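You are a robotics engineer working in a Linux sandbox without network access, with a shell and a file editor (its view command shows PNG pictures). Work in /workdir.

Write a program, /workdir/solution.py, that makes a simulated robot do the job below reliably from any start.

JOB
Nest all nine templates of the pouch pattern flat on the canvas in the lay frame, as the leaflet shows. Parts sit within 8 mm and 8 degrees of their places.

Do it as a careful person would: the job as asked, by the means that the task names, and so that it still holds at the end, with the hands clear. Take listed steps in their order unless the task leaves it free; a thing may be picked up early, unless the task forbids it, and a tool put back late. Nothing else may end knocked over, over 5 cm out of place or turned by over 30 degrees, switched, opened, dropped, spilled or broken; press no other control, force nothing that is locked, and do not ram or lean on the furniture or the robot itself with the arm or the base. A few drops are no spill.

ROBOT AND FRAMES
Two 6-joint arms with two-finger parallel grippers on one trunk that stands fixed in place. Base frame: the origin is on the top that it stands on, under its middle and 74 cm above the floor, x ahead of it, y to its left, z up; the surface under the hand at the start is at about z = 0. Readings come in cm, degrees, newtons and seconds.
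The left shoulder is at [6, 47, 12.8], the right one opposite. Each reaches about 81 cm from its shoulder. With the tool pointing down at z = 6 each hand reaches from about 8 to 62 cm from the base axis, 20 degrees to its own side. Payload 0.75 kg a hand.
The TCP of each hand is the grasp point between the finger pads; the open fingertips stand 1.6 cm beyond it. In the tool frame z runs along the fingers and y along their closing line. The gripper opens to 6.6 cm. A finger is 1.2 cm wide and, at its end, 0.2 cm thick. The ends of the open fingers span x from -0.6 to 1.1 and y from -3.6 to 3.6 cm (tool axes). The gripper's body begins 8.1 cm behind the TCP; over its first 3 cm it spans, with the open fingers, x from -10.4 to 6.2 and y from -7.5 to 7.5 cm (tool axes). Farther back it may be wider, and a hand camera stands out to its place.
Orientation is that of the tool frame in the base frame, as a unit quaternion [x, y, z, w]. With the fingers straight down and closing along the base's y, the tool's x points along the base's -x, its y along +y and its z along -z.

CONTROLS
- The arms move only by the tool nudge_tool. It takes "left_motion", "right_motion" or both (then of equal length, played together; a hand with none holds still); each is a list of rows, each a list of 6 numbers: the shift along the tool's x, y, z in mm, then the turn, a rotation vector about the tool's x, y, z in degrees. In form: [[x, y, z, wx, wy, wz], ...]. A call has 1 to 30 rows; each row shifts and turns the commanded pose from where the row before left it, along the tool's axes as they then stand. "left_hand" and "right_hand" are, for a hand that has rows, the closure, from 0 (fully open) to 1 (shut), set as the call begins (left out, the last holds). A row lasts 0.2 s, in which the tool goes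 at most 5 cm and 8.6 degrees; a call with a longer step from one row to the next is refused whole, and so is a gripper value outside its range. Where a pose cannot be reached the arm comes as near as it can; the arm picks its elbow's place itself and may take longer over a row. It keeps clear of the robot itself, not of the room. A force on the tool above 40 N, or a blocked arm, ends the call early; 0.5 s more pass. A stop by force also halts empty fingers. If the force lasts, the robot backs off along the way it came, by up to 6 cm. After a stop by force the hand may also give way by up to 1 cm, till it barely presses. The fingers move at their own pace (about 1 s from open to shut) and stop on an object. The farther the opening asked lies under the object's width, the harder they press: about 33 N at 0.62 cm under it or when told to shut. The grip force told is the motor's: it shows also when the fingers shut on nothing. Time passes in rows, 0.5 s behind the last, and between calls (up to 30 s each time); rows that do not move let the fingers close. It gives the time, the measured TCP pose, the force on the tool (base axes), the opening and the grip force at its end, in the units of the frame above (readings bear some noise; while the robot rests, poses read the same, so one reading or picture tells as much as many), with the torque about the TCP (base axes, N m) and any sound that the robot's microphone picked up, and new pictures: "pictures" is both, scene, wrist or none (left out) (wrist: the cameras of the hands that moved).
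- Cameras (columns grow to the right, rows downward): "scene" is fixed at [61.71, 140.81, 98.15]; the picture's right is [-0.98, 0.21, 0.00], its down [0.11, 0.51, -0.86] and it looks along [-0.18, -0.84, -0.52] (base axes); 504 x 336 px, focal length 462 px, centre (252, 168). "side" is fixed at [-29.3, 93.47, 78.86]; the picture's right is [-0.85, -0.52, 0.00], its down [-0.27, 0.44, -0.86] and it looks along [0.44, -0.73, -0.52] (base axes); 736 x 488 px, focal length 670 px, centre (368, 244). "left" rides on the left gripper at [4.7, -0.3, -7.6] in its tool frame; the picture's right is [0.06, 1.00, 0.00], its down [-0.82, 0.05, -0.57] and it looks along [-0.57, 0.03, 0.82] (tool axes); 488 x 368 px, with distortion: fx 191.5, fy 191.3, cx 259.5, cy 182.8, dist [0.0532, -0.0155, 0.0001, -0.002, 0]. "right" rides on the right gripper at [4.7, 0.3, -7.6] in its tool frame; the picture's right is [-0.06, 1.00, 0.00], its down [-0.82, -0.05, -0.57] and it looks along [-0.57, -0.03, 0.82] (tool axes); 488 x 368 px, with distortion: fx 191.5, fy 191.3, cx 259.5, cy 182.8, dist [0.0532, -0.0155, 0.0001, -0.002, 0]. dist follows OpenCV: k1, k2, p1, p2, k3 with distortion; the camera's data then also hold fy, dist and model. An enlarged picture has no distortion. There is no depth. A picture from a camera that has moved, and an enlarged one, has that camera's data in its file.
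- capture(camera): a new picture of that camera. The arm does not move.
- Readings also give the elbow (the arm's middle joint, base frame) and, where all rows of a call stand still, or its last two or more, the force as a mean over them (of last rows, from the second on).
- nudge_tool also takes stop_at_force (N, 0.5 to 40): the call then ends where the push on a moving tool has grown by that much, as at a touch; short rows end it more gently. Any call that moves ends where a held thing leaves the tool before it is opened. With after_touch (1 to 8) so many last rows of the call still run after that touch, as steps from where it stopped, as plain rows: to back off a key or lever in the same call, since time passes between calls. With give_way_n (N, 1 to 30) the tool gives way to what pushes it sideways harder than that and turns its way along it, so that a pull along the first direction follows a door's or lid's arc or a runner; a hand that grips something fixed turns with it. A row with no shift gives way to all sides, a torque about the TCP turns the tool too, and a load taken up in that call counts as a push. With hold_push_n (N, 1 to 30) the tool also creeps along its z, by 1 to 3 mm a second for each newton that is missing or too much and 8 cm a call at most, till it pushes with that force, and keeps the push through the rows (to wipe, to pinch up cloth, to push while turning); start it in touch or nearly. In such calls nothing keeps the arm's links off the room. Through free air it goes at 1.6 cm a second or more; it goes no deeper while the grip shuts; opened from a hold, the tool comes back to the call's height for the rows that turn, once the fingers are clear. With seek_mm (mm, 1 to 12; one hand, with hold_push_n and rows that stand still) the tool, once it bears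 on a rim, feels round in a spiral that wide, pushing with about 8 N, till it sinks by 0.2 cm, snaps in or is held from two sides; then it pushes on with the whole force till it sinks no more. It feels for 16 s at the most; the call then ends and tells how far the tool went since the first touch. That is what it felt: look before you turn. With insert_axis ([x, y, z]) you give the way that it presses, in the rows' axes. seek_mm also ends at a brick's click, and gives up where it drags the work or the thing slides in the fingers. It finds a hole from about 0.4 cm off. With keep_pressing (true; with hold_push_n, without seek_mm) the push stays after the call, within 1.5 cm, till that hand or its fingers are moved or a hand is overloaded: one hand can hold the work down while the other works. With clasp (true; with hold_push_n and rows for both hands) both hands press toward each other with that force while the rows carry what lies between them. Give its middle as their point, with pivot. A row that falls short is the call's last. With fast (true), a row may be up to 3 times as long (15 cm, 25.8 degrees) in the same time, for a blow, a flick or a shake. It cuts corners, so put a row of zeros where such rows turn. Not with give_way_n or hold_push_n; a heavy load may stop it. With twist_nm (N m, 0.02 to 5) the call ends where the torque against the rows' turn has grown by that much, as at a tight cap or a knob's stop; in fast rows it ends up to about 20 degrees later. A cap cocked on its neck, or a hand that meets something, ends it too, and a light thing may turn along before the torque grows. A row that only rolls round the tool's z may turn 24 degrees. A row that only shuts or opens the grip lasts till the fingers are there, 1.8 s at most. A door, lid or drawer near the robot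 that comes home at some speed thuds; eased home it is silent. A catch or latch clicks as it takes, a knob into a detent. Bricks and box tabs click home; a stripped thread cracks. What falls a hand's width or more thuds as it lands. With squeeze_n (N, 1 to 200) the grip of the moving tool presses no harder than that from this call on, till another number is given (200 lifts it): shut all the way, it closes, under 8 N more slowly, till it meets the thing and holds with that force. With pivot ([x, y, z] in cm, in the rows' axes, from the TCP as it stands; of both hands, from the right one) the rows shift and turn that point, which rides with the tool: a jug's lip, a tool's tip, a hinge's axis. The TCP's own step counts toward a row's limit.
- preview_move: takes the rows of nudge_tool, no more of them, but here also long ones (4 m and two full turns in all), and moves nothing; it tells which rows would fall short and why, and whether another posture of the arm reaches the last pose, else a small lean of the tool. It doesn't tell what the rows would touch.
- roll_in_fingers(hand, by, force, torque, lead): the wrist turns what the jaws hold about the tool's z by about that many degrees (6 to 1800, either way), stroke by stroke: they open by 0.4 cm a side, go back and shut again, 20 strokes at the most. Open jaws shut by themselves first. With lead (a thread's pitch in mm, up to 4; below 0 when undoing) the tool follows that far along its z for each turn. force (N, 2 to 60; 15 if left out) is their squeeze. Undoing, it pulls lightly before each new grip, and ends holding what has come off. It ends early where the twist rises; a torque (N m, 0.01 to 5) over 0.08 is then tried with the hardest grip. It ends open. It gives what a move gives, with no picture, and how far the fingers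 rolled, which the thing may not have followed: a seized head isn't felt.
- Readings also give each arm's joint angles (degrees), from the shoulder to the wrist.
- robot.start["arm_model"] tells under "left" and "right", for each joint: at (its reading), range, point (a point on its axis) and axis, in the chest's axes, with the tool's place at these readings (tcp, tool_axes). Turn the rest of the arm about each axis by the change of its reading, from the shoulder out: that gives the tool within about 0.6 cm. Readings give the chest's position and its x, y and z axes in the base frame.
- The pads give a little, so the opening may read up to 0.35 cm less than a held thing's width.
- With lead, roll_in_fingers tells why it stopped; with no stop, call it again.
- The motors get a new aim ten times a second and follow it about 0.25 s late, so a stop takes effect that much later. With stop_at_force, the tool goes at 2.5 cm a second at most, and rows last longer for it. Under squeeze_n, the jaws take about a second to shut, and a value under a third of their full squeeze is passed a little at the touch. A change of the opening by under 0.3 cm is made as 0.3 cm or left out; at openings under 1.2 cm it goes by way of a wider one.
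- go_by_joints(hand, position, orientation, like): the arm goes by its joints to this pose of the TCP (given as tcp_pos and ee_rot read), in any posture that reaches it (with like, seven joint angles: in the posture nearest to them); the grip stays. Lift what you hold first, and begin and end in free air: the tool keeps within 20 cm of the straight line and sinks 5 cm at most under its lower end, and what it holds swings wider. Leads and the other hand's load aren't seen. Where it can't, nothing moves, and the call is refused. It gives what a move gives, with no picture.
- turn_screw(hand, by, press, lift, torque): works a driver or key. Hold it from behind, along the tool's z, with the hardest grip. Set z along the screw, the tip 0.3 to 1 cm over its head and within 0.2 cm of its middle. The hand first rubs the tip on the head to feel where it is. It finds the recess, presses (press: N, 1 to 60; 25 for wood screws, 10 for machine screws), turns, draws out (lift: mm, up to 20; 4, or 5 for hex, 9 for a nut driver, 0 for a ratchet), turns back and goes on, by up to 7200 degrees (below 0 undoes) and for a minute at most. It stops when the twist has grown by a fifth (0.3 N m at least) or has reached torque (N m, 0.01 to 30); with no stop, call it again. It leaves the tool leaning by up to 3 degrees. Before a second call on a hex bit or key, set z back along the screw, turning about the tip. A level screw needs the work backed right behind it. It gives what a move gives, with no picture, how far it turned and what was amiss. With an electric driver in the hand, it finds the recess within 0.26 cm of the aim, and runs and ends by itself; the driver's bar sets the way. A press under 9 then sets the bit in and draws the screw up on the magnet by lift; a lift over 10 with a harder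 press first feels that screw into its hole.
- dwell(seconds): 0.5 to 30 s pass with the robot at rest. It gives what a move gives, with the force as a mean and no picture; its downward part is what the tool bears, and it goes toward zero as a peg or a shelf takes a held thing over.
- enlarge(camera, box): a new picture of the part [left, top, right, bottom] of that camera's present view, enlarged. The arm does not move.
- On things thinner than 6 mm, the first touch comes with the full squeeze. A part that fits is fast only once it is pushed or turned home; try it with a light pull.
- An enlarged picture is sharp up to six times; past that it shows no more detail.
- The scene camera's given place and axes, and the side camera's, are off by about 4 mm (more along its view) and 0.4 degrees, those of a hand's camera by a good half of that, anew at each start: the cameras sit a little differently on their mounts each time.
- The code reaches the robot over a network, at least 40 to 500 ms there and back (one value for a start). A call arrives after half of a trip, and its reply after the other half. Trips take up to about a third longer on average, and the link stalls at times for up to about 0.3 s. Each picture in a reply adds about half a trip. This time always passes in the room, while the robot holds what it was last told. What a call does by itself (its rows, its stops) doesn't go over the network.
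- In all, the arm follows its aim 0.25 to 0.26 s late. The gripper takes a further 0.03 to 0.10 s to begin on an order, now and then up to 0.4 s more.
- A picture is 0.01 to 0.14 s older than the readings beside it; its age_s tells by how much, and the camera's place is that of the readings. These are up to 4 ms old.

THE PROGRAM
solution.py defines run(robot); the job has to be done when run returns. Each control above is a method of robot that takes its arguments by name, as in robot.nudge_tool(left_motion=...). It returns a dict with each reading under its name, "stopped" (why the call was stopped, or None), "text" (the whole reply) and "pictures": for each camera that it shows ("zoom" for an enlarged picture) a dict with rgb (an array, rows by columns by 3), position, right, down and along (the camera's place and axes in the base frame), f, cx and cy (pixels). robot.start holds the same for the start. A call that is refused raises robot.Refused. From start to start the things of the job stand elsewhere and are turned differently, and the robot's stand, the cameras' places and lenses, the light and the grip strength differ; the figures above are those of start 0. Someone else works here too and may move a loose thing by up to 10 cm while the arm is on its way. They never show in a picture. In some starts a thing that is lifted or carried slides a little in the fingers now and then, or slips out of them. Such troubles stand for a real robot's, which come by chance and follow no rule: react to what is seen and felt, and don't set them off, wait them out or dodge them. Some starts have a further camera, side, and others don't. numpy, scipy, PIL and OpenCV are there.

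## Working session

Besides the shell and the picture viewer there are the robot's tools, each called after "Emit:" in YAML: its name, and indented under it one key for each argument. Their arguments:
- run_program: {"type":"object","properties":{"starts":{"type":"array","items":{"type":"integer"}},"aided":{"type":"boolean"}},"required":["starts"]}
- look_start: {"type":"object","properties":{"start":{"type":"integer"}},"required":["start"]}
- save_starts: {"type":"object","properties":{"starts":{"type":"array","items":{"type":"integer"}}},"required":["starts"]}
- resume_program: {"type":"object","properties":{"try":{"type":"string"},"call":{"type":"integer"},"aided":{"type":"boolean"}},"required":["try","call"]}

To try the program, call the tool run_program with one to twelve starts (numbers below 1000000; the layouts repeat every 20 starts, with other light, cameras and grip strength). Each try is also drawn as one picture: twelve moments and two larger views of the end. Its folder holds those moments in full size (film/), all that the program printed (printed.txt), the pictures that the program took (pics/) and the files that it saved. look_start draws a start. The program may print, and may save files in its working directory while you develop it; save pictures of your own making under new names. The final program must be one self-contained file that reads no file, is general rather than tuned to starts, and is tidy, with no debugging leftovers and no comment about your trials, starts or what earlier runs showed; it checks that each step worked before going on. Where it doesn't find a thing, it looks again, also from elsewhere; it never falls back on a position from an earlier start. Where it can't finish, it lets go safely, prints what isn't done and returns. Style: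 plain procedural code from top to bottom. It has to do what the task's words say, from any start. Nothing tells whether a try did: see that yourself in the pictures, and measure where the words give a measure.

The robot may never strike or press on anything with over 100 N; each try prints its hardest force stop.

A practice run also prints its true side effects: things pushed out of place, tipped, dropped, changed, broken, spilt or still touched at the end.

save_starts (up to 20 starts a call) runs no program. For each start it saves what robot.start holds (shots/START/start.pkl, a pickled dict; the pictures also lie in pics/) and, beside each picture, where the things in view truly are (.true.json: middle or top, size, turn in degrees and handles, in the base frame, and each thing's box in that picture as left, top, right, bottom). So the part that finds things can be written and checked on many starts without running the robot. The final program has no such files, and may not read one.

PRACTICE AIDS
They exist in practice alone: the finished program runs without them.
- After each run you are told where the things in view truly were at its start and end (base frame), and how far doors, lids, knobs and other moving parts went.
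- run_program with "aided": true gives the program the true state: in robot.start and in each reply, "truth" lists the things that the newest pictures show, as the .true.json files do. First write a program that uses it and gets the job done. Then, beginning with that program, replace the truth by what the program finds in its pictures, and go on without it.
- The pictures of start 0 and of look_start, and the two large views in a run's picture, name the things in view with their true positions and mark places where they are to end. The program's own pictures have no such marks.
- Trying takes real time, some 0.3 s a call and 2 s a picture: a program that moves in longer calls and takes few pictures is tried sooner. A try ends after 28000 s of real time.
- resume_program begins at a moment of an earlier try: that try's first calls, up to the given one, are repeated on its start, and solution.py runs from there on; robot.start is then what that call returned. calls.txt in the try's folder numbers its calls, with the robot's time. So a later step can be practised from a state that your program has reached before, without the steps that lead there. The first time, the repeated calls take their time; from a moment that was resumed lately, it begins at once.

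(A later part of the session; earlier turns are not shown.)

```bash
cd /workdir && wc -l src/*.py && cat build.sh
```

```text
  166 src/a_geometry.py
  362 src/b_sight.py
  143 src/c_find.py
  173 src/d_move.py
  187 src/e_plan.py
  339 src/f_job.py
 1370 total
#!/bin/sh
cd /workdir; cat src/[a-f]_*.py > solution.py
[ "$1" = final ] || cat devwrap.py >> solution.py
python -m py_compile solution.py && wc -l solution.py
```

```bash
cd /workdir && cat src/a_*.py src/b_*.py
```

```text
"""Nest the nine templates of the pouch pattern in the lay frame.

Lengths are in cm. Poses are 4 x 4 matrices. A template's origin is on its top
face under the knob; the frame's origin is in its middle, level with the rails.
"""
import cv2
import numpy as np
from numpy.linalg import inv, norm
from scipy.spatial.transform import Rotation

DEG = np.pi / 180

# ---------------------------------------------------------------- the things

# Corners of each outline as x, y, corner radius.
CORNERS = {
    "tab": [(-2.8, -1.8, .15), (1.2, -1.8, .15), (2.8, 0, .15), (1.2, 1.8, .15), (-2.8, 1.8, .15)],
    "gusset": [(-12, -1.8, .8), (12, -1.8, .8), (12, 1.8, .8), (-12, 1.8, .8)],
    "face": [(-4.3, -4.7, 1.4), (4.3, -4.7, 1.4), (5.9, 4.7, .15), (-5.9, 4.7, .15)],
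    "side": [(-2, -4.7, .15), (2.8, -4.7, .15), (1.2, 4.7, .15), (-2, 4.7, .15)],
    "body": [(-6.3, -4.7, .15), (6.3, -4.7, .15), (4.7, 4.7, .15), (-4.7, 4.7, .15)],
    "pocket": [(-3.4, -1.4, .15), (0, -3.2, .15), (3.4, -1.4, .15), (3.4, 3.2, .15), (-3.4, 3.2, .15)],
    "sole": [(-5.9, -3.2, 1.6), (5.9, -3.2, 1.6), (5.9, 3.2, 1.6), (-5.9, 3.2, 1.6)],
    "flap": [(-5.4, -3.2, 1.6), (5.4, -3.2, 3.2), (5.4, 3.2, .15), (-5.4, 3.2, .15)],
}
# The leaflet's lay: x, y and turn in the frame, and the step that adds the part.
LAY = {
    "gusset": (-2.9, 8.1, 0, 2),
    "tab": (12.1, 8.1, 0, 2),
    "side 1": (-12.9, 1.4, 0, 3),
    "face": (-5.6, 1.4, 0, 3),
    "side 2": (12.9, 1.4, 180, 4),
    "body": (5.2, 1.4, 0, 4),
    "pocket": (11.5, -6.7, 0, 5),
    "sole": (2.0, -6.7, 0, 5),
    "flap": (-9.5, -6.7, 0, 5),
}
SAME_BOTH_WAYS = ("gusset", "sole")
THICKNESS = .4
SEAM_INSET = .5
KNOB_RADIUS, KNOB_TOP = .9, 2.3
FRAME_INNER, FRAME_OUTER = np.array([15.1, 10.1]), np.array([16.5, 11.5])
SCREWS, SCREW_RADIUS = [(x, y) for x in (-13, 0, 13) for y in (-10.8, 10.8)], .3
CHAMFER = .1
RAIL_TOP, CANVAS, BOARD = 1.8, 1.24, .7

# ------------------------------------------------------------------ the robot

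SHOULDER = {"left": np.array([6, 47, 12.8]), "right": np.array([6, -47, 12.8])}
UPPER_ARM, FOREARM, WRIST = np.hypot(30, 6), 30.0, 20.0
HANDS = tuple(SHOULDER)
SIDE = {"left": 1, "right": -1}


# ------------------------------------------------------------------- geometry

def screw(step):
    """The pose for a shift and a rotation vector."""
    matrix = np.eye(4)
    matrix[:3, :3] = Rotation.from_rotvec(step[3:]).as_matrix()
    matrix[:3, 3] = step[:3]
    return matrix


def unscrew(matrix):
    return np.r_[matrix[:3, 3], Rotation.from_matrix(matrix[:3, :3]).as_rotvec()]


def shift(x=0., y=0., z=0., yaw=0.):
    return screw([x, y, z, 0, 0, yaw * DEG])


def pointing(x, y, z, heading, pitch):
    """A tool pose with the fingers down, leaning toward the heading by pitch."""
    return shift(x, y, z, heading) @ screw([0, 0, 0, 0, (180 - pitch) * DEG, 0])


def yaw_of(matrix):
    return np.degrees(np.arctan2(-matrix[..., 0, 1], matrix[..., 1, 1]))


def wrap(degrees):
    return (degrees + 180) % 360 - 180


def carry(matrix, points):
    return points @ matrix[:3, :3].T + matrix[:3, 3]


def kind(name):
    return name.split()[0]


def outline(corners, inset=0.):
    """The polygon of a template, each corner an arc of four pieces."""
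    points = []
    for i, (x, y, radius) in enumerate(corners):
        corner = np.array([x, y])
        before = corner - corners[i - 1][:2]
        after = corners[(i + 1) % len(corners)][:2] - corner
        before, after = before / norm(before), after / norm(after)
        turn = np.arccos(before @ after)
        radius = max(radius, inset + .01)
        middle = corner + radius * (np.array([-before[1], before[0]]) - before * np.tan(turn / 2))
        angles = np.arctan2(-before[0], before[1]) + np.linspace(0, turn, 5)
        points += [(*(middle + (radius - inset) * np.array([np.cos(a), np.sin(a)])), 0) for a in angles]
    return np.array(points)


def rectangle(half):
    return np.array([(-1, -1, 0), (1, -1, 0), (1, 1, 0), (-1, 1, 0)]) * (*half, 0)


def outward(polygon):
    sides = np.roll(polygon, -1, axis=0) - polygon
    normals = np.cross(sides, (0, 0, 1))
    return normals / norm(normals, axis=1, keepdims=True)


def beyond(polygon, points):
    """How far points lie outside a convex polygon; below zero inside it."""
    normals = outward(polygon)[:, :2]
    return (points[..., :2] @ normals.T - (normals * polygon[:, :2]).sum(1)).max(-1)


def gap(moving, fixed, shifts):
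    """The gap between two convex polygons, for each shift of the first."""
    axes = np.vstack([outward(fixed), -outward(moving)])[:, :2]
    apart = (moving[:, :2] @ axes.T).min(0) - (fixed[:, :2] @ axes.T).max(0)
    return (apart + shifts @ axes.T).max(1)


OUTLINE = {name: outline(corners) for name, corners in CORNERS.items()}


def turning(axis, angles):
    return Rotation.from_rotvec(np.multiply.outer(angles, np.eye(3)[axis])).as_matrix()


def arm_angles(hand, tool):
    """Joint angles (radians) for tool poses; the elbow's is 0 out of reach."""
    x, y, z = (tool[..., :3, 3] - WRIST * tool[..., :3, 2] - SHOULDER[hand]).T
    bend = (x * x + y * y + z * z - UPPER_ARM ** 2 - FOREARM ** 2) / (2 * UPPER_ARM * FOREARM)
    elbow = np.arccos(np.clip(bend, -1, 1))
    waist = np.arctan2(y, x)
    shoulder = np.arctan2(np.hypot(x, y), z) - np.arctan2(FOREARM * np.sin(elbow), UPPER_ARM + FOREARM * np.cos(elbow))
    rest = turning(1, -shoulder - elbow) @ turning(2, -waist) @ tool[..., :3, :3]
    return np.stack([waist, shoulder, elbow, np.arctan2(rest[..., 1, 2], rest[..., 0, 2]),
                     np.arccos(np.clip(rest[..., 2, 2], -1, 1)), np.arctan2(rest[..., 2, 1], -rest[..., 2, 0])], -1)


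def arm_pose(hand, angles):
    waist, shoulder, elbow, roll, pitch, spin = angles
    upper = turning(2, waist) @ turning(1, shoulder)
    lower = upper @ turning(1, elbow)
    tool = np.eye(4)
    tool[:3, :3] = lower @ turning(2, roll) @ turning(1, pitch) @ turning(2, spin)
    tool[:3, 3] = SHOULDER[hand] + UPPER_ARM * upper[:, 2] + FOREARM * lower[:, 2] + WRIST * tool[:3, 2]
    return tool


def leverage(hand, tool):
    """How a turn of each joint moves the tool, in the tool's axes."""
    angles = arm_angles(hand, tool)
    back = inv(arm_pose(hand, angles))
    return np.transpose([unscrew(back @ arm_pose(hand, angles + nudge)) for nudge in 1e-4 * np.eye(6)]) / 1e-4


# ------------------------------------------------- what is known, and how well

class Setback(Exception):
    """A step did not work; the job goes on from what can be seen."""


class Sightings(dict):
    def __missing__(self, name):
        raise Setback(f"the {name} is not where it was")


# One filter holds every pose with their joint covariance. A hand's entry is
# the correction of its reading, which changes with the posture by the offsets
# of its joints. A held template's entry is relative to its tool.
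SLOT = {name: slice(6 * i, 6 * i + 6) for i, name in enumerate((*HANDS, "frame", *LAY, "left arm", "right arm"))}
pose = Sightings()
holder, last_seen, mount, reading, opening = {}, {}, {}, {}, {}
joint_offsets = {hand: np.zeros(6) for hand in HANDS}
doubt = np.zeros((6 * len(SLOT), 6 * len(SLOT)))
chance = np.random.default_rng(0)


def spread(across, height, tilt, yaw):
    """A covariance from standard deviations in cm and degrees."""
    return np.diag(np.square([across, across, height, tilt * DEG, tilt * DEG, yaw * DEG]))


def believe(name, matrix, covariance):
    pose[name] = matrix
    doubt[SLOT[name], :] = doubt[:, SLOT[name]] = 0
    doubt[SLOT[name], SLOT[name]] = covariance


def loosen(name, covariance):
    doubt[SLOT[name], SLOT[name]] += covariance


def turn_round(name):
    """Describe a thing that looks the same both ways by its other way."""
    pose[name] = pose[name] @ shift(yaw=180)
    signs = np.ones(len(doubt))
    signs[SLOT[name]] = -1, -1, 1, -1, -1, 1
    doubt[:] *= np.outer(signs, signs)


def absorb(jacobian, weight, pull, noise):
    """Take in a measurement given as an information matrix and vector."""
    gain = doubt @ jacobian.T @ inv(np.eye(len(pull)) + weight @ (jacobian @ doubt @ jacobian.T + noise))
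    change = gain @ pull
    doubt[:] -= gain @ weight @ jacobian @ doubt
    doubt[:] = (doubt + doubt.T) / 2
    for name in pose:
        pose[name] = pose[name] @ screw(change[SLOT[name]])
    for hand in HANDS:
        joint_offsets[hand] += change[SLOT[hand + " arm"]]


def drift(hand, before, after):
    """Carry a hand's correction from one reading to the next; the farther apart, the less it holds."""
    step = unscrew(inv(before) @ after)
    way = norm(step[:3]) + norm(step[3:]) / DEG / 3
    if way < .05:
        return
    change, spreading = leverage(hand, after) - leverage(hand, before), np.eye(len(doubt))
    pose[hand] = pose[hand] @ screw(change @ joint_offsets[hand])
    spreading[SLOT[hand], SLOT[hand + " arm"]] = change
    doubt[:] = spreading @ doubt @ spreading.T
    length, angle = min(.02 + .01 * way, .25), min(.1 + .025 * way, .6)
    loosen(hand, spread(length, length, angle, angle))
    if way > 15:
        # The fingertips stay within some millimetres of where they are read.
        weight = np.eye(3) / .7 ** 2
        absorb(np.eye(len(doubt))[SLOT[hand]][:3], weight, -weight @ pose[hand][:3, 3], 0)


def tool(hand):
    return reading[hand] @ pose[hand]


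def where(name):
    return tool(holder[name]) @ pose[name] if name in holder else pose[name]


def things():
    return [name for name in ("frame", *LAY) if name in pose]


def held(hand):
    return next((name for name in holder if holder[name] == hand), None)


def forget(name):
    last_seen[name] = where(name)
    del pose[name]
    holder.pop(name, None)


# ------------------------------------------------------------------- pictures

OUTER, SEAM, SCREW = range(3)


def along(path, spacing, sort=OUTER, first=0):
    """Rows of point, direction, sort of edge and the side's number. Edges are dark on their right."""
    rows = []
    for side, (start, end) in enumerate(zip(path, path[1:]), first):
        length = norm(end - start)
        count = int(length / spacing + .2)
        rows += [(*(start + (end - start) * (i + .5) / count), *(end - start) / length, sort, side)
                 for i in range(count)]
    return np.array(rows)


def around(polygon, spacing, sort=OUTER, first=0):
    return along(np.vstack([polygon, polygon[:1]]), spacing, sort, first)


def screw_head(x, y, side):
    angles = np.arange(8) * np.pi / 4
    return [(x + SCREW_RADIUS * c, y + SCREW_RADIUS * s, 0, s, -c, 0, SCREW, side)
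            for c, s in zip(np.cos(angles), np.sin(angles))]


def finger(side, gape):
    """A finger's contour as its camera sees it, from the back over the tip."""
    contour = np.array([(2, 30, -3.6), (1.87, 2.1, -3.6), (.72, .2, 1.62), (.72, 0, 1.62), (-.3, 0, 1.62),
                        (-2.9, .85, -5.1), (-9, 30, -7)])
    return (contour + (0, gape / 2, 0)) * (1, side, 1)


EDGES = {name: np.vstack([around(OUTLINE[name], .35), around(outline(corners, SEAM_INSET), .35, SEAM, 30)])
         for name, corners in CORNERS.items()}
EDGES["frame"] = np.vstack([around(rectangle(FRAME_OUTER - CHAMFER / 2) - (0, 0, CHAMFER / 2), .5),
                            around(rectangle(FRAME_INNER + CHAMFER / 2)[::-1] - (0, 0, CHAMFER / 2), .5, OUTER, 4),
                            *(screw_head(x, y, 8 + i) for i, (x, y) in enumerate(SCREWS))])


def project(view, points):
    return view["focal"] * points[..., :2] / np.maximum(points[..., 2:], .5) + view["centre"]


def sample(image, pixels):
    grid = np.clip(pixels, -9, 9999).astype(np.float32)
    return cv2.remap(image, grid, None, cv2.INTER_LINEAR, borderValue=(np.nan,) * 3)


def nominal_mount(hand):
    side, matrix = SIDE[hand], np.eye(4)
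    axes = [(.06 * side, .9982, 0), (-.8168, .0491 * side, -.5748), (-.5738, .0345 * side, .8183)]
    matrix[:3, :3] = Rotation.from_matrix(np.transpose(axes)).as_matrix()
    matrix[:3, 3] = 4.7, -.3 * side, -7.6
    return matrix


def make_view(hand, picture, blank_fingers=True):
    """An undistorted picture from a hand's camera, ready for measuring."""
    rgb = cv2.GaussianBlur(picture["rgb"].astype(np.float32), (0, 0), .7)
    view = {"hand": hand, "rgb": rgb, "focal": picture["f"], "centre": np.array([picture["cx"], picture["cy"]]) - .5}
    if blank_fingers:
        mask = np.zeros(rgb.shape[:2], np.uint8)
        for side in (-1, 1):
            contour = project(view, carry(inv(mount[hand]), finger(side, opening[hand])))
            cv2.fillPoly(mask, [np.int32(contour)], 1)
        rgb[cv2.dilate(mask, np.ones((11, 11))) > 0] = np.nan
    view["grey"] = rgb.mean(2)
    return view


def eye(view):
    return tool(view["hand"]) @ mount[view["hand"]]


def seen_from(view, name):
    """A thing's pose in the camera, and how it depends on the filter's entries."""
    hand = view["hand"]
    jacobian = np.zeros((6, len(doubt)))
    jacobian[:, SLOT[name]] = np.eye(6)
    if holder.get(name) != hand:
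        back = inv(where(name)) @ tool(hand)
        turn = back[:3, :3]
        jacobian[:, SLOT[hand]] = -np.block([[turn, np.cross(back[:3, 3], turn.T).T], [np.zeros((3, 3)), turn]])
    return inv(eye(view)) @ where(name), jacobian


def hidden(view, name, points):
    """Which of a thing's points, given in the camera, other things cover."""
    covered = np.zeros(len(points), bool)
    for other in things():
        back = inv(seen_from(view, other)[0])
        local, origin = carry(back, points), back[:3, 3]
        for level in (0,) if other == "frame" else (-THICKNESS, 0, .8, 1.5, KNOB_TOP):
            if other == name and level <= 0:
                continue
            share = (level - local[:, 2]) / (origin[2] - local[:, 2])
            crossing = (local + share[:, None] * (origin - local))[:, :2]
            if other == "frame":
                inside = (abs(crossing) < FRAME_OUTER).all(1) & (abs(crossing) > FRAME_INNER - .03).any(1)
            elif level > 0:
                inside = norm(crossing, axis=1) < KNOB_RADIUS + .2
            else:
                inside = beyond(OUTLINE[kind(other)], crossing) < .2
            covered |= inside & (share < 1) & (share * (origin[2] - local[:, 2]) > .2)
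    return covered


def linearise(view, edges, placed):
    """Pixels and normals of edge points, and how a small step moves them."""
    points, directions = carry(placed, edges[:, :3]), edges[:, 3:6] @ placed[:3, :3].T
    pixels = project(view, points)
    tangents = project(view, points + .01 * directions) - pixels
    normals = tangents[:, ::-1] * (-1, 1) / (norm(tangents, axis=1, keepdims=True) + 1e-9)
    slope = np.c_[normals, -(normals * points[:, :2]).sum(1) / points[:, 2]] * view["focal"] / points[:, 2:]
    slope = slope @ placed[:3, :3]
    return pixels, normals, np.c_[slope, np.cross(edges[:, :3], slope)]


def contrast(view, pixels, normals, seam, reach):
    """Along each normal: the strength of edge or seam peaks, their offsets, and whether it shows."""
    steps = np.arange(-reach - 3, reach + 4)
    grid = pixels[:, None] + steps[:, None] * normals[:, None]
    profile = np.mean([sample(view["grey"], grid + k * normals[:, None, ::-1] * (1, -1)) for k in (-2, 0, 2)], 0)
    left, middle, right = profile[:, :-4], profile[:, 2:-2], profile[:, 4:]
    response = np.where(seam[:, None], (left + right) / 2 - middle, profile[:, 1:-3] - profile[:, 3:-1])
    height = np.where(seam[:, None], 2 * (np.minimum(left, right) - middle), response) / (left + 20)
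    before, here, after = response[:, :-2], response[:, 1:-1], response[:, 2:]
    height = np.where((here >= before) & (here > after) & (height[:, 1:-1] > .012), height[:, 1:-1], 0)
    offsets = steps[3:-3] + np.nan_to_num((before - after) / np.minimum(2 * (before - 2 * here + after), -1e-6))
    return height / (height + .04), offsets, np.isfinite((before + after)[:, reach])


def scatter(view, edges, guess, covariance):
    """The step from a guess that puts most edge points on edges, by ever narrower random trials."""
    step, prior, rows = np.zeros(6), inv(covariance), np.arange(len(edges))
    for _ in range(14):
        pixels, normals, slope = linearise(view, edges, guess @ screw(step))
        unsure = np.sqrt(((slope @ covariance) * slope).sum(1))
        if np.percentile(unsure, 97) < 1.2:
            break
        reach = int(np.clip(3 * unsure.max(), 4, 90))
        strength = contrast(view, pixels, normals, edges[:, 6] == SEAM, reach)[0]
        peaks = np.argsort(-strength)[:, :8, None]
        nearness = np.exp(-.5 * ((peaks - np.arange(2 * reach + 1)) / np.maximum(unsure / 3, 1)[:, None, None]) ** 2)
        votes = (strength[rows[:, None, None], peaks] * nearness).max(1)
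        votes[:, [0, -1]] = 0
        trials = chance.standard_normal((2500, 6)) @ np.linalg.cholesky(covariance).T
        trials[0] = 0
        score = votes[rows, np.clip(np.rint(trials @ slope.T).astype(int) + reach, 0, 2 * reach)].sum(1)
        best = trials[np.argsort(((trials + step) @ prior * (trials + step)).sum(1) / 2 - score)[:40]]
        step = step + best[0]
        covariance = .12 * covariance + .75 * np.cov(best.T)
    return step


def match(view, edges, slack, guess, covariance):
    """Fit edges to a picture, first by trying many steps and then by least squares.

    Gives the step from the guess, its information matrix and vector, and for
    each edge point 1 if found, 0 if missing and NaN if it does not show.
    """
    seam, rows = edges[:, 6] == SEAM, np.arange(len(edges))
    step, prior = scatter(view, edges, guess, covariance), inv(covariance)
    sides = edges[:, 7:] == np.unique(edges[:, 7])
    for reach in (5, 4, 3):
        pixels, normals, slope = linearise(view, edges, guess @ screw(step))
        strength, offsets, shows = contrast(view, pixels, normals, seam, reach)
        best = np.argmax(strength * np.exp(-.5 * (np.arange(-reach, reach + 1) * 1.5 / reach) ** 2), 1)
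        strength, offsets = strength[rows, best], offsets[rows, best]
        aims = offsets + slope @ step
        # Further unknowns: how far bright areas bleed over their edges, and how far each side lies off.
        vague = np.hypot(.12, slack * norm(slope[:, :3], axis=1))
        design = np.c_[slope, .4 * ~seam, sides * vague[:, None]]
        misses = offsets
        for tolerance in (reach / 2, reach / 3, .8):
            weights = 2 * strength / (1 + (misses / (2 * tolerance)) ** 2) ** 2
            weight, pull = design.T @ (design * weights[:, None]), design.T @ (weights * aims)
            others = np.linalg.solve(weight[6:, 6:] + np.eye(len(pull) - 6), np.c_[weight[6:, :6], pull[6:]])
            weight, pull = weight[:6, :6] - weight[:6, 6:] @ others[:, :6], pull[:6] - weight[:6, 6:] @ others[:, 6]
            step = np.linalg.solve(weight + prior, pull)
            misses = aims - design @ np.r_[step, others[:, 6] - others[:, :6] @ step]
    found = (strength > 0) & (abs(misses) < 1) & (abs(aims - slope @ step) < 1.3 + 2 * vague)
    return step, weight, pull, np.where(shows, found, np.nan)


def showing(view, name):
    """The edge points of a thing that should show, and how far (cm) each may lie off across the sight."""
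    placed = seen_from(view, name)[0]
    edges = EDGES[kind(name)].copy()
    sight = inv(placed)[:3, 3] - edges[:, :3]
    steepness = sight[:, 2] / norm(sight, axis=1)
    scale = view["focal"] / np.maximum(carry(placed, edges[:, :3])[:, 2], .5)
    slack = np.full(len(edges), CHAMFER / 2 if name == "frame" else .012)
    if name != "frame":
        # Where a template's flank shows too narrow to tell apart, the edge lies between its top and foot.
        flank = THICKNESS * (sight * np.cross(edges[:, 3:6], (0, 0, 1))).sum(1) / norm(sight, axis=1)
        merged = np.clip((5 - flank * scale) / 2, 0, 1) * (flank > 0) * (edges[:, 6] == OUTER)
        edges[:, 2] -= merged * THICKNESS / 3
        slack += merged * flank / 3
    points = carry(placed, edges[:, :3])
    keep = (points[:, 2] > 3) & (steepness > .35)
    keep &= scale * steepness > np.where(edges[:, 6] != OUTER, 12, 3 if name == "frame" else 4)
    keep &= np.isfinite(sample(view["grey"], project(view, points)[None])[0])
    if keep.any():
        keep &= ~hidden(view, name, points)
    return edges[keep], slack[keep]


def abutting(name, edges):
    """Which edge points lie so near a neighbour's edge that no gap need show."""
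    points = carry(where(name), edges[:, :3])
    near = [abs(beyond(OUTLINE[kind(other)], carry(inv(where(other)), points))) < .15
            for other in things() if other not in ("frame", name)]
    return np.any(near, 0) & (edges[:, 6] == OUTER) & (name != "frame")


def fit(view, name, hint=0, tries=3):
    """The share of a thing's edges found, whether to distrust it for a wide search, and the measurement.

    None if too little of it is in view. The hint is information on the pose
    that narrows the search and no more.
    """
    edges, slack = showing(view, name)
    guess, jacobian = seen_from(view, name)
    noise = spread(.012, .02, .08, .04)
    search = inv(inv(jacobian @ doubt @ jacobian.T + noise) + hint)
    pixels, _, slope = linearise(view, edges, guess)
    length = np.cumsum(np.minimum(norm(np.diff(pixels, axis=0, prepend=-9), axis=1), 4.01))
    apart = (np.diff(length // 4, prepend=-1) > 0) | (edges[:, 6] == SCREW)
    if apart.sum() < 12:
        return None
    edges, slack = edges[apart], slack[apart]
    wide = np.median(((slope @ search) * slope).sum(1)) > 3 ** 2
    risky, excused, best = wide and name not in holder, abutting(name, edges), None
    for _ in range(tries if wide else 1):
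        step, weight, pull, found = match(view, edges, slack, guess, search)
        counts = np.isfinite(found) & ((found > 0) | ~excused)
        if counts.sum() < (24 if risky else 12):
            continue
        outer = found[counts & (edges[:, 6] == OUTER)]
        share = max(found[counts].mean(), outer.mean() if len(outer) >= 30 else 0)
        if knob_shows(view, name, guess @ screw(step)) is False:
            share = 0
        if best is None or share > best[0]:
            best = share, risky, (jacobian, weight, pull, noise)
        if share > .97:
            break
    return best


def fit_mount(view):
    """Set where a hand's camera sits relative to its open fingers; True if they were found."""
    hand, edges = view["hand"], []
    for side in (-1, 1):
        back, outer, upper, lower, heel = finger(side, opening[hand])[1:6]
        tip = np.array([outer + .4 * (back - outer), outer, upper, lower, lower + .35 * (heel - lower)])
        edges.extend(along(tip[::-side], .1, OUTER, 2 * side))
    step, _, _, found = match(view, np.array(edges), 0, inv(mount[hand]), spread(.3, .4, .02, .02))
    if np.nansum(found) < .8 * len(edges):
        return False
    mount[hand] = inv(screw(step)) @ mount[hand]
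    return True
```

```bash
cd /workdir && cat src/c_*.py src/d_*.py src/e_*.py
```

```text
# -------------------------------------------------------------- finding things

CELL = .25
PLATE_COLOUR = (211, 186, 149)
KNOB_COLOUR = {"tab": (91, 92, 96), "gusset": (243, 214, 92), "face": (200, 78, 77), "side": (82, 109, 179),
               "body": (222, 224, 222), "pocket": (248, 166, 192), "sole": (133, 104, 90), "flap": (243, 150, 99)}

KNOB_POINTS = np.array([(x, y, KNOB_TOP) for x in (-.3, 0, .3) for y in (-.3, 0, .3)])


def logs(rgb):
    return np.log(np.add(rgb, 10, dtype=np.float32))


def overhead(view, centre, cells):
    """Log colours of a level square round a point, redrawn as seen from above."""
    steps = np.arange(-cells, cells + 1) * CELL
    ground = np.stack(np.broadcast_arrays(steps[:, None], steps, 0), -1) + centre
    points = carry(inv(eye(view)), ground)
    image = logs(sample(view["rgb"], project(view, points)))
    image[points[..., 2] < .25 * norm(points, axis=-1)] = np.nan
    return ground, image


def mismatch(difference, leniency):
    """The size of a difference of log colours, with a share of its brightness left out."""
    return np.nan_to_num(norm(difference - leniency * difference.mean(-1, keepdims=True), axis=-1), nan=9)


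def woody(shown, tolerance):
    """Which log colours could be a template's; bright light clips their red and green."""
    expected = np.minimum(logs(PLATE_COLOUR) - logs(PLATE_COLOUR[2]) + shown[..., 2:], logs(255))
    return (mismatch(shown - expected, 1) < tolerance) & (shown[..., 2] < logs(240))


def lit(colour, plate):
    """The log colour to expect of a knob whose template shows with the given log colour."""
    gain = plate - logs(PLATE_COLOUR)
    return np.minimum(logs(colour) + np.where(plate > logs(235), np.maximum(gain, gain[..., 2:]), gain), logs(255))


def knob_spots(view, name):
    """The likeliest places for a template, by its knob's colour amid plate colour."""
    ground, image = overhead(view, (38, 0, BOARD + THICKNESS + KNOB_TOP), 260)
    image = cv2.GaussianBlur(image, (5, 5), 1)
    wood = woody(image, .14)
    share = cv2.blur(wood.astype(np.float32), (17, 17))
    surround = cv2.blur(np.where(wood[..., None], image, 0), (17, 17)) / (share[..., None] + 1e-6)
    miss = mismatch(image - lit(KNOB_COLOUR[kind(name)], surround), .6) + np.maximum(.55 - share, 0)
    miss += 2 * np.maximum(.15 - mismatch(image - surround, .6), 0)
    peaks = (miss == cv2.erode(miss, np.ones((15, 15)))) & (miss < .4)
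    return ground[peaks][np.argsort(miss[peaks])[:5]] - (0, 0, KNOB_TOP)


def colours(view, name, placed):
    """Log colours just inside a template's edges, and the one on its knob."""
    edges = showing(view, name)[0]
    plate = edges[:, :3] * (1, 1, 0) + .8 * np.cross((0, 0, 1), edges[:, 3:6])
    shown = logs(sample(view["rgb"], project(view, carry(placed, np.vstack([plate, KNOB_POINTS])))[None])[0])
    return shown[:len(plate)], np.median(shown[len(plate):], 0)


def knob_shows(view, name, placed):
    """Whether a lying template's knob shows where a pose in the camera puts it; None if that can't be told."""
    if name == "frame" or name in holder:
        return None
    plate, top = colours(view, name, placed)
    if np.isnan(top).any() or np.isnan(plate).all() or hidden(view, name, carry(placed, KNOB_POINTS)).any():
        return None
    own, bare = mismatch(top - lit([KNOB_COLOUR[kind(name)], PLATE_COLOUR], np.nanmedian(plate, 0)), .6)
    return bool(own < min(.65, bare + .03))


def colours_agree(view, name):
    """Whether plate colour and no other template's knob colour show where a template is thought to be."""
    plate, top = colours(view, name, seen_from(view, name)[0])
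    wood = woody(plate, .2)
    if wood.mean() < .75:
        return False
    choices = lit([KNOB_COLOUR[kind(name)], PLATE_COLOUR, *KNOB_COLOUR.values()], np.median(plate[wood], 0))
    misses = mismatch(top - choices, .6)
    return misses[0] < min(.45, misses.min() + .06)


def likely_poses(view, name, centre, reach):
    """The level poses within reach of a point where a thing's outline best meets edges."""
    edges = EDGES[kind(name)]
    edges = edges[edges[:, 6] == OUTER][::2]
    radius, cells = norm(edges[:, :2], axis=1).max(), int(reach / CELL)
    margin = int(radius / CELL) + 2
    ground, image = overhead(view, centre, cells + margin)
    slopes = np.nan_to_num(np.stack(np.gradient(cv2.GaussianBlur(image.mean(2), (3, 3), .7)), -1))
    slopes /= norm(slopes, axis=2, keepdims=True) + .03
    windows = np.lib.stride_tricks.sliding_window_view(slopes, (2 * cells + 1,) * 2, (0, 1))
    scores, poses = [], []
    for yaw in np.arange(0, 180 if name == "frame" else 360, 25 / radius):
        turn = shift(yaw=yaw)
        i, j = np.rint(carry(turn, edges[:, :3]) / CELL).astype(int).T[:2] + margin
        score = np.tensordot(carry(turn, np.cross((0, 0, 1), edges[:, 3:6]))[:, :2], windows[i, j]) / len(edges)
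        i, j = np.unravel_index(score.argmax(), score.shape)
        scores.append(score.max())
        poses.append(shift(*ground[i + margin, j + margin], yaw))
    peaks = np.where(scores >= np.max([np.roll(scores, k) for k in range(-3, 4)], 0), scores, 0)
    return [poses[i] for i in np.argsort(-peaks)[:3] if peaks[i] > .1]


def discover(view, name, rough):
    """Search a picture for a thing and enter it in the filter; with rough, it may lie anyhow."""
    if name == "frame":
        guesses = likely_poses(view, name, (35, 2, RAIL_TOP), 20)
        prior = spread(3, .02, .05, 15)
    else:
        known = [where(other)[:2, 3] for other in things() if other != "frame"]
        known += [(pose["frame"] @ place_of(twin))[:2, 3] for twin in LAY
                  if twin != name and kind(twin) == kind(name) and twin not in pose and "frame" in pose]
        spots = [spot for spot in knob_spots(view, name) if all(norm(spot[:2] - at) > 2.5 for at in known)]
        guesses = [guess for spot in spots for guess in likely_poses(view, name, spot, 1.25)]
        prior = spread(3, .7, 6, 15) if rough else spread(3, .05, .1, 15)
    results = []
    for guess in guesses:
        believe(name, guess, prior)
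        if in_view(view, name) < .6 or not (name == "frame" or colours_agree(view, name)):
            continue
        sight = inv(seen_from(view, name)[0])[:3, 3]
        across = np.c_[np.eye(2), -sight[:2] / sight[2], np.zeros((2, 3))]
        result = fit(view, name, across.T @ across / .3 ** 2 + np.diag([0, 0, 0, 0, 0, (3 * DEG) ** -2]), 2)
        if result:
            results.append((result[0], result[2], guess))
    pose.pop(name, None)
    share, measurement, guess = max(results, key=lambda result: result[0], default=(0, None, None))
    if share > .9:
        believe(name, guess, prior)
        absorb(*measurement)
        if name == "frame" and name in last_seen and abs(wrap(yaw_of(guess) - yaw_of(last_seen[name]))) > 90:
            turn_round(name)
    return name in pose


def in_view(view, name):
    """The share of a thing's outline that should show."""
    return np.sum(showing(view, name)[0][:, 6] == OUTER) / np.sum(EDGES[kind(name)][:, 6] == OUTER)


# --------------------------------------------------------------------- moving

SAFE_HEIGHT = 9.5
JOINT_LOW, JOINT_HIGH = np.array([[-170, -90, 6, -171, 4, -171], [170, 80, 160, 171, 124, 171]]) * DEG
SMALLEST_STEP = np.array([.04, .05, .06, .12, .12, .2]) * DEG
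# Gripper corners and fingertips in the tool frame.
GRIPPER = np.array([(x, y, -8.1) for x in (-10.4, 6.2) for y in (-7.5, 7.5)] + [(0, 0, -20), (0, 0, 1.6)])
FINGER_RAIL = np.array([(x, y, -7) for x in (-2.5, 2.5) for y in (-7, 0, 7)])
command, joints = {}, {}
extra_lead = {hand: np.zeros((2, 6)) for hand in HANDS}


def note(reply):
    """Keep the readings, and notice when a template has slipped out."""
    for hand in HANDS:
        matrix = np.eye(4)
        matrix[:3, :3] = Rotation.from_quat(reply[hand + "_ee_rot"]).as_matrix()
        matrix[:3, 3] = reply[hand + "_tcp_pos"]
        drift(hand, reading.get(hand, matrix), matrix)
        reading[hand], opening[hand] = matrix, reply[hand + "_opening"]
        joints[hand] = [float(angle) for angle in reply[hand + "_joint angles"]]
        if held(hand) and opening[hand] < 1.2:
            forget(held(hand))


def jump(robot, hand, *goals):
    """Go by the joints to the first goal that is not refused; after that the commanded pose is known."""
    for goal in goals:
        try:
            note(robot.go_by_joints(hand=hand, position=goal[:3, 3].tolist(), like=joints[hand],
                                    orientation=Rotation.from_matrix(goal[:3, :3]).as_quat().tolist()))
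        except robot.Refused:
            continue
        command[hand] = goal
        return
    command[hand] = reading[hand]


def send(robot, hand, poses, closure=None):
    """Command a hand through poses. If it is stopped, it rises clear."""
    rows = []
    for goal in poses:
        step = unscrew(inv(command[hand]) @ goal)
        count = int(max(norm(step[:3]) / 4.8, norm(step[3:]) / DEG / 8.4)) + 1
        for i in range(count):
            rows.append([*(screw(-i * step / count)[:3, :3] @ step[:3] * 10 / count), *step[3:] / DEG / count])
        command[hand] = goal
    grip = {} if closure is None else {hand + "_hand": closure}
    for start in range(0, len(rows), 30):
        reply = robot.nudge_tool(**{hand + "_motion": np.array(rows[start:start + 30]).tolist()}, **grip)
        note(reply)
        if reply["stopped"] or "out of reach" in reply["text"]:
            if reading[hand][2, 3] < SAFE_HEIGHT:
                note(robot.nudge_tool(**{hand + "_motion": [[*(10 * reading[hand][2, :3]).tolist(), 0, 0, 0]] * 5}))
            jump(robot, hand, reading[hand], shift(z=4) @ reading[hand], parking(hand))
            raise Setback(f"the {hand} hand was stopped: {reply['stopped'] or 'out of reach'}")


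def sag(hand, angles):
    """How far each joint comes to rest from its command under gravity."""
    _, shoulder, elbow, roll, pitch, _ = angles
    slope = shoulder + elbow
    out = np.sin(slope) * np.cos(pitch) + np.cos(slope) * np.sin(pitch) * np.cos(roll)
    rolling = -np.sin(slope) * np.sin(pitch) * np.sin(roll)
    pitching = np.sin(slope) * np.cos(pitch) * np.cos(roll) + np.cos(slope) * np.sin(pitch)
    return np.array([0, .95 * np.sin(shoulder) + .65 * np.sin(slope) + .3 * out, .47,
                     rolling + .17 * SIDE[hand], .4 * pitching, -.2 * SIDE[hand]]) * DEG


def friction(angles):
    """How far each joint trails its command."""
    return np.array([.23, .43 + .5 * abs(np.sin(angles[1])), .38, .15, .12, .3]) * DEG


def follow(robot, hand, goals, closure=None, learn=True):
    """Take the true tool through poses, leading each joint by its sag and friction."""
    aims = np.clip(arm_angles(hand, np.array(goals) @ inv(pose[hand])), JOINT_LOW, JOINT_HIGH)
    mark, sense, rows = arm_angles(hand, reading[hand]), np.zeros(6), []
    for aim in aims:
        moves = abs(aim - mark) > SMALLEST_STEP
        sense, mark = np.where(moves, np.sign(aim - mark), sense), np.where(moves, aim, mark)
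        lead = np.choose((sense + 1).astype(int), [extra_lead[hand][0], extra_lead[hand].mean(0), extra_lead[hand][1]])
        rows.append(mark - sag(hand, mark) + sense * friction(mark) + lead)
    rows += [rows[-1], rows[-1], mark - sag(hand, mark) + extra_lead[hand].mean(0)]
    send(robot, hand, [arm_pose(hand, np.clip(row, JOINT_LOW, JOINT_HIGH)) for row in rows], closure)
    if learn:
        short = np.clip(mark - arm_angles(hand, reading[hand]), -.5 * DEG, .5 * DEG)
        extra_lead[hand] = np.clip(extra_lead[hand] + .35 * short * [sense < 0, sense > 0], -.8 * DEG, .8 * DEG)


def work_fingers(robot, hand, closure):
    """Open or shut the fingers with the arm at ease."""
    angles = arm_angles(hand, reading[hand])
    send(robot, hand, [arm_pose(hand, angles - sag(hand, angles) + extra_lead[hand].mean(0))] * 6, closure)


def line(start, end, pace=1.):
    """Poses along a straight way, about pace cm apart."""
    offset, turn = end[:3, 3] - start[:3, 3], unscrew(inv(start) @ end)[3:]
    count = int(max(norm(offset), norm(turn) / DEG / 2) / pace) + 1
    return [shift(*offset * k / count) @ start @ screw([0, 0, 0, *turn * k / count]) for k in range(1, count + 1)]


def raised(matrix, height):
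    return shift(z=max(height - matrix[2, 3], 0)) @ matrix


def strain(hand, tools):
    """A cost for joints near their limits and a gripper near its arm's foot: below 1 with ease, above 100 out of reach."""
    places = FINGER_RAIL @ tools[..., :3, :3].swapaxes(-1, -2) + tools[..., None, :3, 3]
    near = (13.2 - norm(places[..., :2] - SHOULDER[hand][:2], axis=-1).min(-1)) / 1.7
    angles = arm_angles(hand, tools) / DEG
    low = ([-100, -30, 48, -130, 35, -135] - angles) / [50, 40, 28, 33, 20, 28]
    high = (angles - [100, 62, 125, 130, 110, 135]) / [50, 15, 27, 33, 11, 28]
    excess = np.maximum(np.c_[np.maximum(low, high), near], 0)
    return (3 * excess ** 2 + 100 * excess * (excess > 1)).sum(-1)


def crowding(tools, points=GRIPPER, known_free=0.):
    """A cost for points of a tool near the post behind the frame or the leaflet leaning beyond it."""
    places = points @ tools[..., :3, :3].swapaxes(-1, -2) + tools[..., None, :3, 3]
    reach = carry(pose["frame"], rectangle(FRAME_OUTER))[:, 0].max() + 2 if "frame" in pose else 0
    ahead = places[..., 0] - .5 * places[..., 2] - max(reach, known_free, 47) + 1.5
    behind = 9 - norm(places[..., :2], axis=-1)
    return np.maximum(np.maximum(ahead, behind).max(-1), 0) ** 2 / 2


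def route(hand, start, end, load=np.zeros((0, 3))):
    """The easiest of a few ways across, turning about the vertical as the wrist allows, and its cost."""
    bearings = [np.degrees(np.arctan2(*(matrix[:2, 3] - SHOULDER[hand][:2])[::-1])) for matrix in (start, end)]
    turn = bearings[1] - bearings[0] + wrap(yaw_of(end) - bearings[1]) - wrap(yaw_of(start) - bearings[0])
    lean = unscrew(inv(start) @ shift(yaw=-turn) @ end)[3:]
    offset = end[:3, 3] - start[:3, 3]
    count = int(max(norm(offset) / 2.2, (abs(turn) + norm(lean) / DEG) / 3.5)) + 2
    share = (1 - np.cos(np.pi * np.arange(1, count + 1) / count)) / 2
    options = []
    for timing in (1, .5, 2):
        for bulge in (0, -5, 5, -10, 10):
            path = np.tile(np.eye(4), (count, 1, 1))
            path[:, :3, :3] = (turning(2, turn * DEG * share ** timing) @ start[:3, :3]
                               @ Rotation.from_rotvec(np.outer(share, lean)).as_matrix())
            path[:, :3, 3] = start[:3, 3] + np.outer(share, offset)
            path[:, 0, 3] += bulge * 4 * share * (1 - share)
            cost = strain(hand, path) + crowding(path, np.vstack([GRIPPER, load]))
            options.append((cost.max() + cost.mean() + abs(bulge) / 50 + (timing != 1) / 10, list(path)))
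    return min(options, key=lambda option: option[0])


def load_of(hand):
    """The outline of what a hand holds, in the tool frame."""
    name = held(hand)
    return carry(pose[name], OUTLINE[kind(name)]) if name else np.zeros((0, 3))


def travel(robot, hand, goal, closure=None):
    """Rise clear of the knobs and go across to a pose that is clear of them too."""
    start = raised(tool(hand), SAFE_HEIGHT)
    if start[2, 3] > tool(hand)[2, 3] + 1:
        follow(robot, hand, line(tool(hand), start))
    follow(robot, hand, route(hand, start, goal, load_of(hand))[1], closure)


def parking(hand):
    return pointing(35, 43 * SIDE[hand], 27, -60 * SIDE[hand], 0)


def make_room(robot, hand):
    """Take the other hand out of this one's way."""
    other = HANDS[1 - HANDS.index(hand)]
    if reading[other][1, 3] * SIDE[other] < 36 or reading[other][2, 3] < 18:
        travel(robot, other, parking(other))


# ------------------------------------------------------------------- planning

LAID = CANVAS + THICKNESS - RAIL_TOP
HOVER = 6.
# Tool poses that take a knob's head between the fingertips, relative to its template.
HEADINGS, PITCHES = np.array([(h, p) for h in range(0, 360, 10) for p in (-23, -15, -8, 0, 8, 16, 24, 31, 38)]).T
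GRASPS = np.array([pointing(0, 0, 1.6, h, p) @ shift(-.2, 0, -.65) for h, p in zip(HEADINGS, PITCHES)])
FLAT = .3
rests, homes, failures = {}, {}, []


def place_of(name):
    """Where the leaflet wants a template, relative to the frame."""
    x, y, turn, _ = LAY[name]
    return shift(x, y, LAID, turn)


def in_frame(name):
    return inv(pose["frame"]) @ where(name)


def footprint(name, matrix):
    return carry(matrix, OUTLINE[kind(name)]) * (1, 1, 0)


def heights(name):
    """How far the corners of a template are above where they would lie on the canvas."""
    return carry(in_frame(name), OUTLINE[kind(name)])[:, 2] - LAID


def lodgers(name=None):
    """The templates, other than this one, that lie in or on the frame."""
    return [other for other in things() if other not in ("frame", name) and other not in holder
            and (abs(footprint(other, in_frame(other))[:, :2]) < FRAME_OUTER).all(1).any()]


def gaps(name, matrix, shifts, others=None):
    """For each shift of a pose in the frame: the gaps to the rails and to each template there."""
    others = {other: in_frame(other) for other in lodgers(name)} if others is None else others
    polygon = footprint(name, matrix)
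    rails = np.minimum(FRAME_INNER - polygon.max(0)[:2] - shifts, FRAME_INNER + polygon.min(0)[:2] + shifts)
    return np.column_stack([rails] + [gap(polygon, footprint(*other), shifts) for other in others.items()])


def clearance(name):
    return gaps(name, in_frame(name), np.zeros((1, 2))).min()


def square(half, pitch):
    steps = np.arange(-half, half + pitch / 2, pitch)
    return np.array([(x, y) for x in steps for y in steps])


def resting_pose(name):
    """A template's place, moved a little toward the rails and earlier templates to leave room for later ones."""
    if name not in rests:
        shifts, polygon = square(.3, .025), footprint(name, place_of(name))
        room = gaps(name, place_of(name), shifts, rests)
        cost = (100 * np.maximum(.11 - room, 0) ** 2 + np.maximum(.35 - room, 0) ** 2).sum(1) + 3 * (shifts ** 2).sum(1)
        for other in set(LAY) - {name, *rests}:
            room = gap(polygon, footprint(other, place_of(other)), shifts)
            if room[len(room) // 2] < .3:
                cost += 2 * (.8 - room) ** 2
        rests[name] = shift(*shifts[cost.argmin()]) @ place_of(name)
    return rests[name]


def entry_pose(name, rest):
    """Where to lower a template with most room before it slides to rest, and that room."""
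    shifts = square(2, .05)
    room = gaps(name, rest, shifts)
    best = np.argmin(np.exp(-room / .2).sum(1) + .05 * norm(shifts, axis=1))
    return shift(*shifts[best]) @ rest, room[best].min()


def grasp_costs(hand, name, matrix):
    """The cost of each grasp on a template that lies at a pose."""
    tools = matrix @ GRASPS
    cost = np.maximum(strain(hand, tools), strain(hand, shift(z=HOVER) @ tools))
    cost += crowding(tools, known_free=matrix[0, 3] + 4) + (PITCHES / 24) ** 4 + (PITCHES / 40) ** 2
    if name == "gusset":
        cost += 8 * np.cos(HEADINGS * DEG) ** 4
    return cost


def shunning(hand, name):
    """A cost for grasps like those that have failed."""
    return sum(1.5 * np.exp(-(wrap(HEADINGS - heading) / 35) ** 2) for *key, heading in failures if key == [hand, name])


def blindness(hand, name, matrix):
    """A cost for each grasp by how little the camera would see of the frame and the earlier templates."""
    points, directions = [], []
    for other in ("frame", *(other for other in LAY if LAY[other][3] < LAY[name][3])):
        placed = pose["frame"] if other == "frame" else pose["frame"] @ place_of(other)
        edges = EDGES[kind(other)][EDGES[kind(other)][:, 6] != SEAM]
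        points.extend(carry(placed, edges[:, :3]))
        directions.extend(edges[:, 3:6] @ placed[:2, :3].T)
    cameras = matrix @ GRASPS @ mount[hand]
    sight = np.array(points) - cameras[:, None, :3, 3]
    right, down, ahead = np.moveaxis(sight @ cameras[:, :3, :3], -1, 0)
    clear = (abs(right) < 1.1 * ahead) & (down > -.88 * ahead) & (down < .15 * abs(right) - .22 * ahead)
    weights = clear * (sight[..., 2] / norm(sight, axis=-1)) ** 4
    weakest = np.linalg.eigvalsh(np.einsum("gp,pi,pj->gij", weights, directions, directions))[:, 0]
    return 12 / (1 + weakest) ** 1.6


def laying_costs(name, goal, exactness):
    """For each hand and way round, the cost of each grasp at the end of a move."""
    costs = {}
    for hand in HANDS:
        for turn in (0, 180) if name in SAME_BOTH_WAYS else (0,):
            end = goal @ shift(yaw=turn)
            costs[hand, turn] = grasp_costs(hand, name, end) + shunning(hand, name)
            if exactness:
                costs[hand, turn] += exactness * blindness(hand, name, end)
    return costs


def best_grasp(name, start, costs):
    """Cost, hand, grasp and way round for taking a template from a pose, given the costs of laying it."""
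    totals = {key: cost + .5 * grasp_costs(key[0], name, start) for key, cost in costs.items()}
    hand, turn = min(totals, key=lambda key: totals[key].min())
    return totals[hand, turn].min(), hand, GRASPS[totals[hand, turn].argmin()], turn


def free_spots(name):
    """Poses on bare canvas where a template can wait to be taken anew, each with its room."""
    shifts, spots = square(12, 3), []
    for turn in range(0, 360, 30):
        for y in (0, -6.7):
            matrix = shift(0, y, LAID, turn)
            rooms = gaps(name, matrix, shifts).min(1)
            spots += [(shift(*offset) @ matrix, room) for offset, room in zip(shifts, rooms) if room > .2]
    return spots


def plan(name):
    """Cost, hand, grasp, way round and the spot on the way (if any) for laying a template."""
    costs = laying_costs(name, pose["frame"] @ place_of(name), 1)
    best = *best_grasp(name, pose[name], costs), None
    if best[0] > 4:
        spots = free_spots(name)
        for i in chance.permutation(len(spots))[:80]:
            spot, room = pose["frame"] @ spots[i][0], spots[i][1]
            cost, *how = best_grasp(name, pose[name], laying_costs(name, spot, .08 if room > .7 else .6))
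            cost += 2.5 + best_grasp(name, spot, costs)[0]
            if cost < best[0]:
                best = cost, *how, spots[i][0]
    return best


def plan_aside(name):
    """The like for taking a template out of the frame, to a free place where one lay at first."""
    options = [(np.inf, None, None, 0, None)]
    others = [footprint(other, pose[other]) for other in LAY if other != name]
    for owner, home in homes.items():
        for turn in (0,) if owner == name else (0, 90, 180, 270):
            spot = home @ shift(yaw=turn)
            if min(gap(footprint(name, spot), other, np.zeros((1, 2)))[0] for other in others) > .7:
                cost, *how = best_grasp(name, pose[name], laying_costs(name, spot, 0))
                options.append((cost + 2 * (owner != name), *how, inv(pose["frame"]) @ spot))
    return min(options, key=lambda option: option[0])


def choose_frame_end():
    """The frame looks the same from both ends; lay the pattern the way that is easier to reach and to see."""
    totals = []
    for _ in range(2):
        turn_round("frame")
        totals.append(0)
        for name in LAY:
            costs = laying_costs(name, pose["frame"] @ place_of(name), 1)
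            totals[-1] += min(best_grasp(name, pose[name], costs)[0], 4 + min(map(min, costs.values())))
    if totals[0] < totals[1]:
        turn_round("frame")


def viewpoint(hand, x, y, height):
    """Cost and tool pose for looking at a point on the table."""
    options = np.array([shift(x, y, height, heading) @ pointing(-6 - height * np.tan(pitch * DEG), 0, 0, 0, pitch)
                        for heading in range(0, 360, 15) for pitch in (-8, 0, 8, 16)])
    cost = strain(hand, options) + crowding(options) + 10 * (1 + options[:, 2, 2]) + chance.uniform(0, .3, len(options))
    cost += .5 * np.abs(wrap(yaw_of(options) + 90 * SIDE[hand])) / 90
    return cost.min(), options[cost.argmin()]
```

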